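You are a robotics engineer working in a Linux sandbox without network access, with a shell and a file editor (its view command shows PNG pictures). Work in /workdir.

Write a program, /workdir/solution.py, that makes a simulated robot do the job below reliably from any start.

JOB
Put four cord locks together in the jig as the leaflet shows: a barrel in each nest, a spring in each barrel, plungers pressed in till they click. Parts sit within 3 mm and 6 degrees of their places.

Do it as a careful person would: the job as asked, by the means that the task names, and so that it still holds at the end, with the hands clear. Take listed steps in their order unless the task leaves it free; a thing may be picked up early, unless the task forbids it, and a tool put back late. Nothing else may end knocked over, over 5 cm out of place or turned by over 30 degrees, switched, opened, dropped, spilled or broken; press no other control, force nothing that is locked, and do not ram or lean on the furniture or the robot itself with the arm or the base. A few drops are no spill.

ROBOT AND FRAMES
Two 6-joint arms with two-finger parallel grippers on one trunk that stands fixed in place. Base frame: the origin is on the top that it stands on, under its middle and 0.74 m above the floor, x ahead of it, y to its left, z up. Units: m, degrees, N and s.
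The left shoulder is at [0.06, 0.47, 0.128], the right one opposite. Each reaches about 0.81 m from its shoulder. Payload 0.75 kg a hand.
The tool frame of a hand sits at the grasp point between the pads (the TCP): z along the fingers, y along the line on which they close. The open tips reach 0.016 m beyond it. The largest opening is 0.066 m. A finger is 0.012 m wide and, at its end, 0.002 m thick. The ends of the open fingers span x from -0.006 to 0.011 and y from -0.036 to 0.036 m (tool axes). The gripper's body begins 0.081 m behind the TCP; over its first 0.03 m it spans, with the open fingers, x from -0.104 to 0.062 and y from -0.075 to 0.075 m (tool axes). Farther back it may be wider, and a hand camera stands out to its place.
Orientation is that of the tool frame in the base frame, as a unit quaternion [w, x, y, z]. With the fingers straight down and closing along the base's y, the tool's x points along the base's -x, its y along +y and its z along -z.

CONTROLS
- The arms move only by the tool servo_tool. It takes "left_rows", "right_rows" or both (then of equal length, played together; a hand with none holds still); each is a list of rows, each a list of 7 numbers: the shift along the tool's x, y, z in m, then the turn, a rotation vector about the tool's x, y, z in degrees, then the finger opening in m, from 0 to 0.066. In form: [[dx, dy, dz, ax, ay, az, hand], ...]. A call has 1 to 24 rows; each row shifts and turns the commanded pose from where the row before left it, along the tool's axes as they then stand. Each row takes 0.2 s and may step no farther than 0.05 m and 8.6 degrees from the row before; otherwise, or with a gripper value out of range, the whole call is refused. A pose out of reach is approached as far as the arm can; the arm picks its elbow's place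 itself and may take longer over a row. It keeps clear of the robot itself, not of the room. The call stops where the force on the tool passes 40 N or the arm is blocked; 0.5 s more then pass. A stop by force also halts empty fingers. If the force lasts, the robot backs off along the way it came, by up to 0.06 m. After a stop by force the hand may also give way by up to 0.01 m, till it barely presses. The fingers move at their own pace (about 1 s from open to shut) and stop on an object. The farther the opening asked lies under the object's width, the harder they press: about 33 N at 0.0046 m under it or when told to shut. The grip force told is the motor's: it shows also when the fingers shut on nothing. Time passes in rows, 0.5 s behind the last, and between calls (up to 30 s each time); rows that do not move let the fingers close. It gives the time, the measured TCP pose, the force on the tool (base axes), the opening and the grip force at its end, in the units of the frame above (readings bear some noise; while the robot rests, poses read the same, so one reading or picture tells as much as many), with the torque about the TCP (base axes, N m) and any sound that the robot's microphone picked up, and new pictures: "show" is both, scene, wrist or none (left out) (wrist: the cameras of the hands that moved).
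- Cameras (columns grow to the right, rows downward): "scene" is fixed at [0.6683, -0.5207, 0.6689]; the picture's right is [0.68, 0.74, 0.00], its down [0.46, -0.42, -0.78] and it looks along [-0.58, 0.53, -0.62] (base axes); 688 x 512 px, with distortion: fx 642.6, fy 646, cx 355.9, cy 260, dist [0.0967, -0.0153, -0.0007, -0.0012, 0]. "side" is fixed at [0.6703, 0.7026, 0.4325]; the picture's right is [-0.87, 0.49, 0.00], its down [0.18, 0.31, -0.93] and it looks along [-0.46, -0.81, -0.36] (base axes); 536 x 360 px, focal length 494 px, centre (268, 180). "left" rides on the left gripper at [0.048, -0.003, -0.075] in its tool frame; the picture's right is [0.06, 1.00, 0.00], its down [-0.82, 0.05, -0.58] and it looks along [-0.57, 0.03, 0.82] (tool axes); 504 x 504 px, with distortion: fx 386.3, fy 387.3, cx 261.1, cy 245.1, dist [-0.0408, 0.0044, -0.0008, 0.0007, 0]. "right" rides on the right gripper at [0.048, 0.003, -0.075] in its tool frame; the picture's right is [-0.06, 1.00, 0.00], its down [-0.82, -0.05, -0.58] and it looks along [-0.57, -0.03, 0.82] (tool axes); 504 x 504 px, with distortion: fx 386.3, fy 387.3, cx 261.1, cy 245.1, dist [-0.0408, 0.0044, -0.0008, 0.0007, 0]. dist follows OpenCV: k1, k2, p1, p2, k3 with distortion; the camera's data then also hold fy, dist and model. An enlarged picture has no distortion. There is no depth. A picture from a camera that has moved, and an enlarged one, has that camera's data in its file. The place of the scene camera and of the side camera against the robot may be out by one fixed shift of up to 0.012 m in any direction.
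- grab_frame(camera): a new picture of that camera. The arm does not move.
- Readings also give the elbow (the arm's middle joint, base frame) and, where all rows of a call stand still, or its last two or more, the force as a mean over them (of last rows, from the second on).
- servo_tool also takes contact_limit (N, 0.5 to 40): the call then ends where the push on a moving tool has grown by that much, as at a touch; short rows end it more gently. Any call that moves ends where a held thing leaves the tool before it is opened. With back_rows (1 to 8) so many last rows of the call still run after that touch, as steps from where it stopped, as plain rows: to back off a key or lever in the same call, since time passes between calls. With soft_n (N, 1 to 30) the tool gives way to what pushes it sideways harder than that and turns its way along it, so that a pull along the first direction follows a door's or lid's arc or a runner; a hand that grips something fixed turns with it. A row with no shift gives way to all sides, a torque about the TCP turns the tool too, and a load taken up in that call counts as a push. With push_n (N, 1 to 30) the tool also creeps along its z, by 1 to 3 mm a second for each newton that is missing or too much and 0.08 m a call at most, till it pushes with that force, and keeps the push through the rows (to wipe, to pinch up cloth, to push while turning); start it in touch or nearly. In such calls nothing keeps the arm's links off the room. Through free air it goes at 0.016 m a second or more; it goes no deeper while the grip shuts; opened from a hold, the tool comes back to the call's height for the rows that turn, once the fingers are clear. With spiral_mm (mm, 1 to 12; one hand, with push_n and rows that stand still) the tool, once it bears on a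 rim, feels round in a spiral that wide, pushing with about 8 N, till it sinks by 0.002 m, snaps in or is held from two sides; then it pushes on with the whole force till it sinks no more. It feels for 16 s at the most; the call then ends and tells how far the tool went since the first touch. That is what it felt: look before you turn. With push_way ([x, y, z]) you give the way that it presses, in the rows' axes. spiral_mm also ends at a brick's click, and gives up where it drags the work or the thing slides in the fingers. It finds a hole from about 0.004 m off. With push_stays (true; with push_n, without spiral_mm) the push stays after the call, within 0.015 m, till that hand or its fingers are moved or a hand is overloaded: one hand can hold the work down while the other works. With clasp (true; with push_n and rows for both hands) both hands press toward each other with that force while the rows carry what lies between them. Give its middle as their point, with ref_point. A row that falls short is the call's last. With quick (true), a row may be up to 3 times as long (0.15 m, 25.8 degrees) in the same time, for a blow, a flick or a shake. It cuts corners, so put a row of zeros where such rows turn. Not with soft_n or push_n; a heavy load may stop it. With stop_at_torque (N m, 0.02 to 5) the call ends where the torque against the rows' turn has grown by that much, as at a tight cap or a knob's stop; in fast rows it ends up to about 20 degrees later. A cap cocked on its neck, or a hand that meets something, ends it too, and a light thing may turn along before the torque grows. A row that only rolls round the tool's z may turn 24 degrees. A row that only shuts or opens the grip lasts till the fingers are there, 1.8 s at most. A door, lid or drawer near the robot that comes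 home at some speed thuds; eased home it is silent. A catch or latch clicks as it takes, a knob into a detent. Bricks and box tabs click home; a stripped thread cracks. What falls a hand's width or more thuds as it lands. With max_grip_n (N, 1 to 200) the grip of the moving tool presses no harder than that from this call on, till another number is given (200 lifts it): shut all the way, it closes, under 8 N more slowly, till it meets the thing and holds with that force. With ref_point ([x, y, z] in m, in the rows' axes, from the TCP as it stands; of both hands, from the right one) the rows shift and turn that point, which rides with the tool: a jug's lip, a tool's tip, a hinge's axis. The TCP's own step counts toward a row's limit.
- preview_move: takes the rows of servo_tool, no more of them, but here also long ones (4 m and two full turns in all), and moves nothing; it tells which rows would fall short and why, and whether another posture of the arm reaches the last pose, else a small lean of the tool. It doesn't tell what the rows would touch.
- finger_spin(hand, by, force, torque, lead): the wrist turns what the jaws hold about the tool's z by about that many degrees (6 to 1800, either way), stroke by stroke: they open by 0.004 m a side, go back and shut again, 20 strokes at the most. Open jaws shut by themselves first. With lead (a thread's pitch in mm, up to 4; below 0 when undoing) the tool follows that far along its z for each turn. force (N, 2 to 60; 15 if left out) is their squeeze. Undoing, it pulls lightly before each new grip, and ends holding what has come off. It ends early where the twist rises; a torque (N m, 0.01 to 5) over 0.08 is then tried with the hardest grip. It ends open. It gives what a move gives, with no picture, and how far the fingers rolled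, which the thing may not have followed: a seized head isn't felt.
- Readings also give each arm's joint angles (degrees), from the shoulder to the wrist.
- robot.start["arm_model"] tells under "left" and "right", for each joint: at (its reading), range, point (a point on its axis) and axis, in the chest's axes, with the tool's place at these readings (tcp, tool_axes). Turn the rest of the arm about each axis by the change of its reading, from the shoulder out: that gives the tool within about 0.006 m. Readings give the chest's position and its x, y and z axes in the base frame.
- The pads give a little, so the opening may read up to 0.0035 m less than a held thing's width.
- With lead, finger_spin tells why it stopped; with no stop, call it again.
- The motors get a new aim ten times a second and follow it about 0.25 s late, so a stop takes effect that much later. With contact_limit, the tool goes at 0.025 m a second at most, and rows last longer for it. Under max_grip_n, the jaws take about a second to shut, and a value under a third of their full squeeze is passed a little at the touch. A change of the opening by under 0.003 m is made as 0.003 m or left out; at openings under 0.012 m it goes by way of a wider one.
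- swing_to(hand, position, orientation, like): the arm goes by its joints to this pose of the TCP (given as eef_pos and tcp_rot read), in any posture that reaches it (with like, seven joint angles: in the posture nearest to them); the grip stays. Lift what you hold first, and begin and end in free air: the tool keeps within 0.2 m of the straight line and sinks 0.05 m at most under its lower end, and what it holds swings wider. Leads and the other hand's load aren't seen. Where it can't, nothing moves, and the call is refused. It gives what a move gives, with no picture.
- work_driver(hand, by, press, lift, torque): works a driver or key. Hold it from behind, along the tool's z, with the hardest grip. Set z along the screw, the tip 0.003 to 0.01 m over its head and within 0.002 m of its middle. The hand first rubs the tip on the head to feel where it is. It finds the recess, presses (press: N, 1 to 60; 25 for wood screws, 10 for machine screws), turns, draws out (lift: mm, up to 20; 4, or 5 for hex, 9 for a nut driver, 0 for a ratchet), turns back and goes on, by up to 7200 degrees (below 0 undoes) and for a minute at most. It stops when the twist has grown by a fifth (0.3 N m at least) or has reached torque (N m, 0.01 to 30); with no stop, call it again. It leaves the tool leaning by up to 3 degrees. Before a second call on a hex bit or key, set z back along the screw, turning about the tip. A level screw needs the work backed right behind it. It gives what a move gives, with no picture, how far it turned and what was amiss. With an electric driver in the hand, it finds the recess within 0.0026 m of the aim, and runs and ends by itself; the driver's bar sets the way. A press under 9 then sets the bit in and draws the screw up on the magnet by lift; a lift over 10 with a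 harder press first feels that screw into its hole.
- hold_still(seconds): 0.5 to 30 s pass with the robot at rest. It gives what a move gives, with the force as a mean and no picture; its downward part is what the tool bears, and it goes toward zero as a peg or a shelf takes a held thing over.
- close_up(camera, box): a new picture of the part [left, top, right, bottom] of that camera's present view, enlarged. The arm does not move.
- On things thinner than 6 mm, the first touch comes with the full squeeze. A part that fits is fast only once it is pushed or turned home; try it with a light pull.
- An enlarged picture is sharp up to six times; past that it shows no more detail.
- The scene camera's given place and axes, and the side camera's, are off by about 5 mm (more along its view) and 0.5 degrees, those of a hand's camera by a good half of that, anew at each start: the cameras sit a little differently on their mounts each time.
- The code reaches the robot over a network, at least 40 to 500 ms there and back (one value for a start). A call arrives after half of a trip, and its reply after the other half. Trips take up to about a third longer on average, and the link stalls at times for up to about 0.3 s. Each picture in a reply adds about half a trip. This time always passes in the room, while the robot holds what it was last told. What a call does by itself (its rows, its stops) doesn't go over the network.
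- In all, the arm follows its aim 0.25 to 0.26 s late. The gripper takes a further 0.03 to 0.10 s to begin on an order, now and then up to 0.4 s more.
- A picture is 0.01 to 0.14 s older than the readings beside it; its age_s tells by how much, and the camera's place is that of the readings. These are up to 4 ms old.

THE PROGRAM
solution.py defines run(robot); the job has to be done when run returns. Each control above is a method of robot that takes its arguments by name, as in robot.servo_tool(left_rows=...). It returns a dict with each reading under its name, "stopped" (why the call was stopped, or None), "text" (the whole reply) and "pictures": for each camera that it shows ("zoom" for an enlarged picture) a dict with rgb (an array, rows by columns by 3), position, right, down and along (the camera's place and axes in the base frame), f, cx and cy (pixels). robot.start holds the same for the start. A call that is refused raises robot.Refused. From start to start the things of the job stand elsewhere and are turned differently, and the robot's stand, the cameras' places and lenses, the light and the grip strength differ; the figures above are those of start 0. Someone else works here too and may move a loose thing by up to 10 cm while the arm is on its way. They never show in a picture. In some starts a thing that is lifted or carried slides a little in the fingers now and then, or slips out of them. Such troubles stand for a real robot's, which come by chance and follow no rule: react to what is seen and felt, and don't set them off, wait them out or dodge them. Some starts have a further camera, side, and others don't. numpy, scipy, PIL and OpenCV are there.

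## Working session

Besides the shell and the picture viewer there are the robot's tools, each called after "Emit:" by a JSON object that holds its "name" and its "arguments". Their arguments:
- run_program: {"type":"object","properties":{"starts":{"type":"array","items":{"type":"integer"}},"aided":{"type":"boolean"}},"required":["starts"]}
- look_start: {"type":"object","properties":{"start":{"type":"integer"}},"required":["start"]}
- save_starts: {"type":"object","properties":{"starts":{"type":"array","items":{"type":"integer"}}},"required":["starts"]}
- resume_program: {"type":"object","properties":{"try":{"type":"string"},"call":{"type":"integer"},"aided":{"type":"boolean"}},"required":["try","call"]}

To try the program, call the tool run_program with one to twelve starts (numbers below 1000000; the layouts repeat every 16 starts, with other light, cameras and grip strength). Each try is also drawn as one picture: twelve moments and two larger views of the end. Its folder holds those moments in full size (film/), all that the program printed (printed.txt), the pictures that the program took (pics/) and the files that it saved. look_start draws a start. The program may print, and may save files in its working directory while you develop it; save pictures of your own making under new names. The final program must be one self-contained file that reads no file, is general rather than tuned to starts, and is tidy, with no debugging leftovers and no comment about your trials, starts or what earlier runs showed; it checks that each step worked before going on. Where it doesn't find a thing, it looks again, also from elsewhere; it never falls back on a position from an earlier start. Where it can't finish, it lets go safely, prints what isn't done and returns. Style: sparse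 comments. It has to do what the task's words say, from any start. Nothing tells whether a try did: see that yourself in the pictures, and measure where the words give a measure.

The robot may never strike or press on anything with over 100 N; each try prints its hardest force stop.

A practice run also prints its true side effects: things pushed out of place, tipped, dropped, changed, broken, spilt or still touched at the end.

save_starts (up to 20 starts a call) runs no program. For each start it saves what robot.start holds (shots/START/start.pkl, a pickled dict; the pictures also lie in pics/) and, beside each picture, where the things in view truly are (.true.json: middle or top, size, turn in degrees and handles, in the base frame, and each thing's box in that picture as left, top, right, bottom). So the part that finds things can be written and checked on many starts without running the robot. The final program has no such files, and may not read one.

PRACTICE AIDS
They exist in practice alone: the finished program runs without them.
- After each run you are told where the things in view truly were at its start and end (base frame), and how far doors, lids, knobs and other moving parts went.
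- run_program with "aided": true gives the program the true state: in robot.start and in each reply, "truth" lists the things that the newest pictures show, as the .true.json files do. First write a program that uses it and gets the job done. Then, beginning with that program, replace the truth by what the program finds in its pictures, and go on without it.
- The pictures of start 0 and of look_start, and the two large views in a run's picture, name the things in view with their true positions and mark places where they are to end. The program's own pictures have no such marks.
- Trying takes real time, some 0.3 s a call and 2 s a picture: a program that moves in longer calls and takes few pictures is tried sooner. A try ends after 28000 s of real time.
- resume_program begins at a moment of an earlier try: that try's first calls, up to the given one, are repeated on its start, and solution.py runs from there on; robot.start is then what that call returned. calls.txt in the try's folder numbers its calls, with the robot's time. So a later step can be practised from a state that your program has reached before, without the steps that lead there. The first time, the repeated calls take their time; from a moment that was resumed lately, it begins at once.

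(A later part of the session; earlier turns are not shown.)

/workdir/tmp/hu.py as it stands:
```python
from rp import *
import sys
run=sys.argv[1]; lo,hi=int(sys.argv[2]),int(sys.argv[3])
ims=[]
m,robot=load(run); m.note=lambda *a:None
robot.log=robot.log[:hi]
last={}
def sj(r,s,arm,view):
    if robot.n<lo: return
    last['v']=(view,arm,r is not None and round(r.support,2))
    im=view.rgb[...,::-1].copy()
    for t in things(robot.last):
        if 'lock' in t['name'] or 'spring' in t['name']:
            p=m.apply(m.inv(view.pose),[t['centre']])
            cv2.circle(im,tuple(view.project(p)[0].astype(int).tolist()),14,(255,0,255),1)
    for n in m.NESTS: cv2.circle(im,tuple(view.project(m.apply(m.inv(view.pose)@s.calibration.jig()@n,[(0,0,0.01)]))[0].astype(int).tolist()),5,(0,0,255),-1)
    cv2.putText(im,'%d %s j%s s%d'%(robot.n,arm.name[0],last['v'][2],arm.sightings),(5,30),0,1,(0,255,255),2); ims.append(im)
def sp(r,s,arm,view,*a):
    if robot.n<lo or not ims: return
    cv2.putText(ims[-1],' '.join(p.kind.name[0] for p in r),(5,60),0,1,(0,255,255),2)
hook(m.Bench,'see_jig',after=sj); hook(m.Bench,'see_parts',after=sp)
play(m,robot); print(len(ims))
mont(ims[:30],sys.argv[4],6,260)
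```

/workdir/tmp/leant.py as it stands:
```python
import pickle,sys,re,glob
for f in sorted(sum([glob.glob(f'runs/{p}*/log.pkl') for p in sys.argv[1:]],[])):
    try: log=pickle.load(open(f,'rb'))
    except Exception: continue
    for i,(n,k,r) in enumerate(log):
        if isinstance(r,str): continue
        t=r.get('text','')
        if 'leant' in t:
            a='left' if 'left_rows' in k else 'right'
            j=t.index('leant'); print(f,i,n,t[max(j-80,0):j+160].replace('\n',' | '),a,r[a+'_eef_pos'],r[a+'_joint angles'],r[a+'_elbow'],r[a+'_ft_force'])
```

Emit:
{"name": "run_program", "arguments": {"starts": [32,35,37,38,39,40,41,42,43,44], "aided": false}}

```text
start 32: the program ran to its end; ended at 777 s after 621 calls; force stops 0; side effects: none; picture: runs/023_start32/film.png
truly, at the start (base frame, m): cord lock barrel middle [0.288, -0.237, 0.016], turned 109.0 degrees; steel spring middle [-0.015, -0.148, 0.008], turned 99.0 degrees; cord lock barrel middle [0.276, -0.179, 0.016], turned 135.0 degrees; steel spring middle [0.188, -0.098, 0.008], turned 99.0 degrees; cord lock barrel middle [0.136, -0.252, 0.016], turned 48.0 degrees; steel spring middle [0.043, -0.158, 0.008], turned 90.0 degrees; cord lock barrel middle [0.24, -0.126, 0.016], turned 111.0 degrees; steel spring middle [0.095, -0.213, 0.008], turned 61.0 degrees; cord lock plunger middle [0.238, 0.206, 0.014], turned 92.0 degrees; cord lock plunger middle [0.041, 0.203, 0.014], turned 71.0 degrees; cord lock plunger middle [0.183, 0.211, 0.014], turned 86.0 degrees; cord lock plunger middle [0.157, 0.299, 0.014], turned 94.0 degrees
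truly, at the end (base frame, m): cord lock barrel middle [0.126, -0.074, 0.026], turned 90.0 degrees; cord lock barrel middle [0.126, 0.038, 0.026], turned 90.0 degrees; cord lock barrel middle [0.126, -0.018, 0.026], turned -90.0 degrees; cord lock barrel middle [0.126, 0.094, 0.026], turned 90.0 degrees; cord lock plunger middle [0.126, -0.074, 0.043], turned -91.0 degrees; cord lock plunger middle [0.126, 0.038, 0.043], turned 91.0 degrees; cord lock plunger middle [0.126, -0.018, 0.043], turned -89.0 degrees; cord lock plunger middle [0.126, 0.094, 0.043], turned 91.0 degrees
All four cord locks are put together.

start 35: the program ran to its end; ended at 848 s after 610 calls; force stops 0; side effects: none; picture: runs/023_start35/film.png
truly, at the start (base frame, m): cord lock barrel middle [0.265, -0.283, 0.016], turned 96.0 degrees; steel spring middle [0.058, -0.191, 0.008], turned 62.0 degrees; cord lock barrel middle [0.27, -0.114, 0.016], turned 80.0 degrees; steel spring middle [0.044, -0.102, 0.008], turned 115.0 degrees; cord lock barrel middle [0.235, -0.21, 0.016], turned 64.0 degrees; steel spring middle [-0.034, -0.255, 0.008], turned 66.0 degrees; cord lock barrel middle [0.159, -0.159, 0.016], turned 97.0 degrees; steel spring middle [-0.019, -0.14, 0.008], turned 70.0 degrees; cord lock plunger middle [0.21, 0.202, 0.014], turned 120.0 degrees; cord lock plunger middle [0.191, 0.314, 0.014], turned 121.0 degrees; cord lock plunger middle [0.044, 0.221, 0.014], turned 85.0 degrees; cord lock plunger middle [0.027, 0.289, 0.014], turned 79.0 degrees
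truly, at the end (base frame, m): cord lock barrel middle [0.126, -0.074, 0.026], turned -90.0 degrees; steel spring middle [0.126, -0.018, 0.021], turned -18.0 degrees; cord lock barrel middle [0.126, 0.094, 0.026], turned 90.0 degrees; steel spring middle [0.126, 0.094, 0.021], turned 131.0 degrees; cord lock barrel middle [0.126, -0.018, 0.026], turned -90.0 degrees; steel spring middle [0.125, -0.074, 0.021], turned 179.0 degrees; cord lock barrel middle [0.126, 0.038, 0.026], turned 90.0 degrees; steel spring middle [0.125, 0.038, 0.021], turned 22.0 degrees; cord lock plunger middle [0.126, -0.074, 0.043], turned -89.0 degrees; cord lock plunger middle [0.126, 0.038, 0.043], turned 89.0 degrees; cord lock plunger middle [0.126, -0.018, 0.043], turned -89.0 degrees; cord lock plunger middle [0.126, 0.094, 0.043], turned -90.0 degrees
All four cord locks are put together.

start 37: the program ran to its end; ended at 981 s after 598 calls; force stops 0; side effects: none; picture: runs/023_start37/film.png
truly, at the start (base frame, m): cord lock barrel middle [0.14, 0.339, 0.016], turned -92.0 degrees; steel spring middle [0.039, 0.234, 0.008], turned -116.0 degrees; cord lock barrel middle [0.016, 0.165, 0.016], turned -106.0 degrees; steel spring middle [0.033, 0.116, 0.008], turned -61.0 degrees; cord lock barrel middle [-0.005, 0.29, 0.016], turned -74.0 degrees; steel spring middle [0.152, 0.266, 0.008], turned -122.0 degrees; cord lock barrel middle [0.108, 0.24, 0.016], turned -87.0 degrees; steel spring middle [0.12, 0.295, 0.008], turned -111.0 degrees; cord lock plunger middle [0.028, -0.147, 0.014], turned -101.0 degrees; cord lock plunger middle [0.097, -0.197, 0.014], turned -110.0 degrees; cord lock plunger middle [0.089, -0.144, 0.014], turned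 -69.0 degrees; cord lock plunger middle [0.118, -0.241, 0.014], turned -51.0 degrees; shock cord reel middle [0.5, -0.43, 0.043], turned 30.0 degrees; shock cord reel middle [0.52, -0.31, 0.043], turned 154.0 degrees; leaflet middle [0.328, -0.008, 0.133], turned -92.0 degrees
truly, at the end (base frame, m): cord lock barrel middle [0.124, 0.124, 0.026], turned -90.0 degrees; cord lock barrel middle [0.124, -0.044, 0.026], turned -90.0 degrees; cord lock barrel middle [0.124, 0.068, 0.026], turned 90.0 degrees; steel spring middle [0.125, 0.068, 0.021], turned 46.0 degrees; cord lock barrel middle [0.124, 0.012, 0.026], turned -90.0 degrees; steel spring middle [0.125, 0.123, 0.021], turned -35.0 degrees; cord lock plunger middle [0.124, 0.012, 0.043], turned -90.0 degrees; cord lock plunger middle [0.124, -0.044, 0.043], turned -90.0 degrees; cord lock plunger middle [0.124, 0.068, 0.043], turned -90.0 degrees; cord lock plunger middle [0.124, 0.124, 0.043], turned 89.0 degrees; shock cord reel middle [0.5, -0.43, 0.043], turned 30.0 degrees; shock cord reel middle [0.52, -0.31, 0.043], turned 154.0 degrees
All four cord locks are put together.

start 38: the program ran to its end; ended at 116 s after 81 calls; force stops 0; side effects: none; picture: runs/023_start38/film.png
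truly, at the start (base frame, m): cord lock barrel middle [0.259, -0.132, 0.016], turned 118.0 degrees; steel spring middle [0.1, -0.271, 0.008], turned 127.0 degrees; cord lock barrel middle [0.307, -0.151, 0.016], turned 134.0 degrees; steel spring middle [0.205, -0.062, 0.008], turned 82.0 degrees; cord lock barrel middle [0.246, -0.226, 0.016], turned 96.0 degrees; steel spring middle [-0.032, -0.167, 0.008], turned 106.0 degrees; cord lock barrel middle [0.134, -0.201, 0.016], turned 93.0 degrees; steel spring middle [0.066, -0.239, 0.008], turned 55.0 degrees; cord lock plunger middle [0.248, 0.205, 0.014], turned 118.0 degrees; cord lock plunger middle [0.036, 0.233, 0.014], turned 82.0 degrees; cord lock plunger middle [0.162, 0.203, 0.014], turned 68.0 degrees; cord lock plunger middle [0.168, 0.295, 0.014], turned 123.0 degrees
truly, at the end (base frame, m): cord lock barrel middle [0.259, -0.132, 0.016], turned 118.0 degrees; steel spring middle [0.1, -0.271, 0.008], turned 127.0 degrees; cord lock barrel middle [0.307, -0.151, 0.016], turned 134.0 degrees; steel spring middle [0.205, -0.062, 0.008], turned 82.0 degrees; cord lock barrel middle [0.246, -0.226, 0.016], turned 96.0 degrees; steel spring middle [-0.032, -0.167, 0.008], turned 106.0 degrees; cord lock barrel middle [0.134, -0.201, 0.016], turned 93.0 degrees; steel spring middle [0.066, -0.239, 0.008], turned 55.0 degrees; cord lock plunger middle [0.248, 0.205, 0.014], turned 118.0 degrees; cord lock plunger middle [0.036, 0.233, 0.014], turned 82.0 degrees; cord lock plunger middle [0.162, 0.203, 0.014], turned 68.0 degrees; cord lock plunger middle [0.168, 0.295, 0.014], turned 123.0 degrees
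Stopped: the jig was not found
Not done: the barrel in nest 1, the barrel in nest 2, the barrel in nest 3, the barrel in nest 4, the spring in nest 1, the spring in nest 2, the spring in nest 3, the spring in nest 4, the plunger in nest 1, the plunger in nest 2, the plunger in nest 3, the plunger in nest 4

start 39: the program ran to its end; ended at 916 s after 651 calls; force stops 0; side effects: none; picture: runs/023_start39/film.png
truly, at the start (base frame, m): cord lock barrel middle [0.245, -0.272, 0.016], turned 63.0 degrees; steel spring middle [0.035, -0.216, 0.008], turned 118.0 degrees; cord lock barrel middle [0.265, -0.198, 0.016], turned 87.0 degrees; steel spring middle [0.169, -0.217, 0.008], turned 71.0 degrees; cord lock barrel middle [0.182, -0.26, 0.016], turned 60.0 degrees; steel spring middle [0.089, -0.256, 0.008], turned 119.0 degrees; cord lock barrel middle [0.285, -0.079, 0.016], turned 76.0 degrees; steel spring middle [0.135, -0.233, 0.008], turned 120.0 degrees; cord lock plunger middle [0.051, 0.153, 0.014], turned 108.0 degrees; cord lock plunger middle [0.229, 0.144, 0.014], turned 97.0 degrees; cord lock plunger middle [0.172, 0.2, 0.014], turned 89.0 degrees; cord lock plunger middle [0.217, 0.201, 0.014], turned 98.0 degrees
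truly, at the end (base frame, m): cord lock barrel middle [0.126, -0.018, 0.026], turned -90.0 degrees; cord lock barrel middle [0.126, -0.074, 0.026], turned -90.0 degrees; cord lock barrel middle [0.126, 0.038, 0.026], turned -90.0 degrees; cord lock barrel middle [0.126, 0.094, 0.026], turned 90.0 degrees; steel spring middle [0.125, 0.094, 0.021], turned -174.0 degrees; cord lock plunger middle [0.126, -0.018, 0.043], turned -89.0 degrees; cord lock plunger middle [0.126, -0.074, 0.043], turned 89.0 degrees; cord lock plunger middle [0.126, 0.094, 0.043], turned 90.0 degrees; cord lock plunger middle [0.126, 0.038, 0.043], turned 91.0 degrees
All four cord locks are put together.

start 40: the program ran to its end; ended at 779 s after 616 calls; force stops 0; side effects: none; picture: runs/023_start40/film.png
truly, at the start (base frame, m): cord lock barrel middle [0.032, 0.321, 0.016], turned -99.0 degrees; steel spring middle [0.184, 0.283, 0.008], turned -55.0 degrees; cord lock barrel middle [-0.012, 0.21, 0.016], turned -88.0 degrees; steel spring middle [0.041, 0.164, 0.008], turned -73.0 degrees; cord lock barrel middle [0.134, 0.342, 0.016], turned -96.0 degrees; steel spring middle [0.184, 0.352, 0.008], turned -72.0 degrees; cord lock barrel middle [0.033, 0.117, 0.016], turned -51.0 degrees; steel spring middle [0.147, 0.283, 0.008], turned -55.0 degrees; cord lock plunger middle [0.063, -0.162, 0.014], turned -115.0 degrees; cord lock plunger middle [0.022, -0.23, 0.014], turned -77.0 degrees; cord lock plunger middle [0.112, -0.181, 0.014], turned -89.0 degrees; cord lock plunger middle [0.2, -0.129, 0.014], turned -62.0 degrees; shock cord reel middle [0.5, -0.43, 0.043], turned 30.0 degrees; shock cord reel middle [0.52, -0.31, 0.043], turned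 154.0 degrees; leaflet middle [0.385, 0.064, 0.133], turned -83.0 degrees
truly, at the end (base frame, m): cord lock barrel middle [0.124, 0.068, 0.026], turned 90.0 degrees; cord lock barrel middle [0.124, 0.012, 0.026], turned -90.0 degrees; cord lock barrel middle [0.124, 0.124, 0.026], turned -90.0 degrees; steel spring middle [0.124, 0.124, 0.021], turned 95.0 degrees; cord lock barrel middle [0.124, -0.044, 0.026], turned 90.0 degrees; steel spring middle [0.124, 0.068, 0.021], turned -48.0 degrees; cord lock plunger middle [0.124, 0.068, 0.043], turned -91.0 degrees; cord lock plunger middle [0.124, -0.044, 0.043], turned -90.0 degrees; cord lock plunger middle [0.124, 0.012, 0.043], turned -90.0 degrees; cord lock plunger middle [0.124, 0.124, 0.043], turned -90.0 degrees; shock cord reel middle [0.5, -0.43, 0.043], turned 30.0 degrees; shock cord reel middle [0.52, -0.31, 0.043], turned 154.0 degrees; leaflet middle [0.385, 0.064, 0.133], turned -83.0 degrees
All four cord locks are put together.

start 41: the program ran to its end; ended at 725 s after 591 calls; force stops 0; side effects: none; picture: runs/023_start41/film.png
truly, at the start (base frame, m): cord lock barrel middle [0.125, 0.342, 0.016], turned -75.0 degrees; steel spring middle [0.097, 0.279, 0.008], turned -114.0 degrees; cord lock barrel middle [-0.023, 0.133, 0.016], turned -82.0 degrees; steel spring middle [0.261, 0.195, 0.008], turned -126.0 degrees; cord lock barrel middle [-0.001, 0.204, 0.016], turned -69.0 degrees; steel spring middle [0.263, 0.302, 0.008], turned -53.0 degrees; cord lock barrel middle [0.028, 0.114, 0.016], turned -50.0 degrees; steel spring middle [0.207, 0.105, 0.008], turned -77.0 degrees; cord lock plunger middle [0.193, -0.171, 0.014], turned -69.0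 degrees; cord lock plunger middle [0.078, -0.235, 0.014], turned -114.0 degrees; cord lock plunger middle [0.022, -0.116, 0.014], turned -104.0 degrees; cord lock plunger middle [0.154, -0.266, 0.014], turned -63.0 degrees; leaflet middle [0.454, 0.037, 0.133], turned -96.0 degrees; shock cord reel middle [0.52, -0.31, 0.043], turned 154.0 degrees
truly, at the end (base frame, m): cord lock barrel middle [0.124, 0.124, 0.026], turned -90.0 degrees; steel spring middle [0.124, 0.123, 0.021], turned -13.0 degrees; cord lock barrel middle [0.124, -0.044, 0.026], turned -90.0 degrees; cord lock barrel middle [0.124, 0.068, 0.026], turned 90.0 degrees; steel spring middle [0.124, 0.068, 0.021], turned 150.0 degrees; cord lock barrel middle [0.124, 0.012, 0.026], turned -90.0 degrees; cord lock plunger middle [0.124, 0.068, 0.043], turned -91.0 degrees; cord lock plunger middle [0.124, 0.012, 0.043], turned -89.0 degrees; cord lock plunger middle [0.124, -0.044, 0.043], turned -90.0 degrees; cord lock plunger middle [0.124, 0.124, 0.043], turned 89.0 degrees; shock cord reel middle [0.5, -0.43, 0.043], turned 30.0 degrees; shock cord reel middle [0.52, -0.31, 0.043], turned 154.0 degrees
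All four cord locks are put together.

start 42: the program ran to its end; ended at 851 s after 616 calls; force stops 0; side effects: none; picture: runs/023_start42/film.png
truly, at the start (base frame, m): cord lock barrel middle [0.244, -0.269, 0.016], turned 59.0 degrees; steel spring middle [0.119, -0.215, 0.008], turned 62.0 degrees; cord lock barrel middle [0.274, -0.068, 0.016], turned 84.0 degrees; steel spring middle [0.139, -0.159, 0.008], turned 67.0 degrees; cord lock barrel middle [0.224, -0.176, 0.016], turned 108.0 degrees; steel spring middle [0.123, -0.288, 0.008], turned 56.0 degrees; cord lock barrel middle [0.172, -0.233, 0.016], turned 98.0 degrees; steel spring middle [0.055, -0.175, 0.008], turned 98.0 degrees; cord lock plunger middle [0.064, 0.144, 0.014], turned 94.0 degrees; cord lock plunger middle [0.069, 0.208, 0.014], turned 126.0 degrees; cord lock plunger middle [0.041, 0.091, 0.014], turned 115.0 degrees; cord lock plunger middle [0.227, 0.245, 0.014], turned 69.0 degrees
truly, at the end (base frame, m): cord lock barrel middle [0.126, -0.018, 0.026], turned -90.0 degrees; steel spring middle [0.126, -0.018, 0.021], turned -95.0 degrees; cord lock barrel middle [0.126, -0.074, 0.026], turned -90.0 degrees; steel spring middle [0.127, 0.093, 0.021], turned -49.0 degrees; cord lock barrel middle [0.126, 0.094, 0.026], turned -90.0 degrees; cord lock barrel middle [0.126, 0.038, 0.026], turned -90.0 degrees; steel spring middle [0.126, 0.038, 0.021], turned 177.0 degrees; cord lock plunger middle [0.126, -0.018, 0.043], turned -89.0 degrees; cord lock plunger middle [0.126, 0.038, 0.043], turned 91.0 degrees; cord lock plunger middle [0.126, 0.094, 0.043], turned 91.0 degrees; cord lock plunger middle [0.126, -0.074, 0.043], turned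 -90.0 degrees
All four cord locks are put together.

start 43: the program ran to its end; ended at 826 s after 641 calls; force stops 0; side effects: none; picture: runs/023_start43/film.png
truly, at the start (base frame, m): cord lock barrel middle [0.268, -0.228, 0.016], turned 61.0 degrees; steel spring middle [0.065, -0.149, 0.008], turned 65.0 degrees; cord lock barrel middle [0.21, -0.094, 0.016], turned 120.0 degrees; steel spring middle [0.07, -0.191, 0.008], turned 64.0 degrees; cord lock barrel middle [0.147, -0.271, 0.016], turned 87.0 degrees; steel spring middle [-0.01, -0.144, 0.008], turned 66.0 degrees; cord lock barrel middle [0.045, -0.099, 0.016], turned 97.0 degrees; cord lock plunger middle [0.061, 0.232, 0.014], turned 70.0 degrees; cord lock plunger middle [0.227, 0.159, 0.014], turned 117.0 degrees; cord lock plunger middle [-0.004, 0.131, 0.014], turned 71.0 degrees; cord lock plunger middle [0.226, 0.264, 0.014], turned 100.0 degrees
truly, at the end (base frame, m): cord lock barrel middle [0.126, 0.038, 0.026], turned -90.0 degrees; cord lock barrel middle [0.126, 0.094, 0.026], turned 90.0 degrees; cord lock barrel middle [0.126, -0.074, 0.026], turned -90.0 degrees; cord lock barrel middle [0.126, -0.018, 0.026], turned 90.0 degrees; cord lock plunger middle [0.126, 0.094, 0.043], turned 91.0 degrees; cord lock plunger middle [0.126, -0.074, 0.043], turned 90.0 degrees; cord lock plunger middle [0.126, -0.018, 0.043], turned 91.0 degrees; cord lock plunger middle [0.126, 0.038, 0.043], turned 91.0 degrees
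All four cord locks are put together.

start 44: the program ran to its end; ended at 1021 s after 672 calls; force stops 0; side effects: none; picture: runs/023_start44/film.png
truly, at the start (base frame, m): cord lock barrel middle [-0.009, 0.332, 0.016], turned -104.0 degrees; steel spring middle [0.124, 0.221, 0.008], turned -96.0 degrees; cord lock barrel middle [-0.039, 0.239, 0.016], turned -55.0 degrees; steel spring middle [0.176, 0.229, 0.008], turned -113.0 degrees; cord lock barrel middle [0.105, 0.343, 0.016], turned -78.0 degrees; steel spring middle [0.142, 0.329, 0.008], turned -93.0 degrees; cord lock barrel middle [0.193, 0.168, 0.016], turned -71.0 degrees; steel spring middle [0.142, 0.253, 0.008], turned -96.0 degrees; cord lock plunger middle [-0.019, -0.162, 0.014], turned -63.0 degrees; cord lock plunger middle [0.213, -0.206, 0.014], turned -122.0 degrees; cord lock plunger middle [0.25, -0.125, 0.014], turned -100.0 degrees; cord lock plunger middle [0.038, -0.225, 0.014], turned -86.0 degrees; shock cord reel middle [0.5, -0.43, 0.043], turned 30.0 degrees; shock cord reel middle [0.52, -0.31, 0.043], turned 154.0 degrees; leaflet middle [0.378, 0.134, 0.133], turned -86.0 degrees
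truly, at the end (base frame, m): cord lock barrel middle [0.124, 0.124, 0.026], turned -90.0 degrees; steel spring middle [0.124, 0.012, 0.021], turned 99.0 degrees; cord lock barrel middle [0.124, 0.068, 0.026], turned -90.0 degrees; cord lock barrel middle [0.124, 0.012, 0.026], turned 90.0 degrees; steel spring middle [0.124, 0.124, 0.021], turned 94.0 degrees; cord lock barrel middle [0.124, -0.044, 0.026], turned 90.0 degrees; steel spring middle [0.124, 0.068, 0.021], turned 18.0 degrees; cord lock plunger middle [0.124, 0.068, 0.043], turned -91.0 degrees; cord lock plunger middle [0.124, 0.012, 0.043], turned -90.0 degrees; cord lock plunger middle [0.124, 0.124, 0.043], turned -91.0 degrees; cord lock plunger middle [0.124, -0.044, 0.043], turned -91.0 degrees; shock cord reel middle [0.5, -0.43, 0.043], turned 30.0 degrees; shock cord reel middle [0.52, -0.31, 0.043], turned 154.0 degrees; leaflet middle [0.378, 0.134, 0.133], turned -86.0 degrees
All four cord locks are put together.
```

```bash
cd /workdir; rm -rf src_v023; cp -r src src_v023; cat runs/023_start38/notes.txt; ./py tmp/hu.py 023_start38 0 100 tmp/o.png; python3 tmp/leant.py 023
```

```text
TROUBLE the jig was not found
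TROUBLE the jig was not found
TROUBLE the jig was not found
Stopped: the jig was not found
Not done: the barrel in nest 1, the barrel in nest 2, the barrel in nest 3, the barrel in nest 4, the spring in nest 1, the spring in nest 2, the spring in nest 3, the spring in nest 4, the plunger in nest 1, the plunger in nest 2, the plunger in nest 3, the plunger in nest 4
24
```

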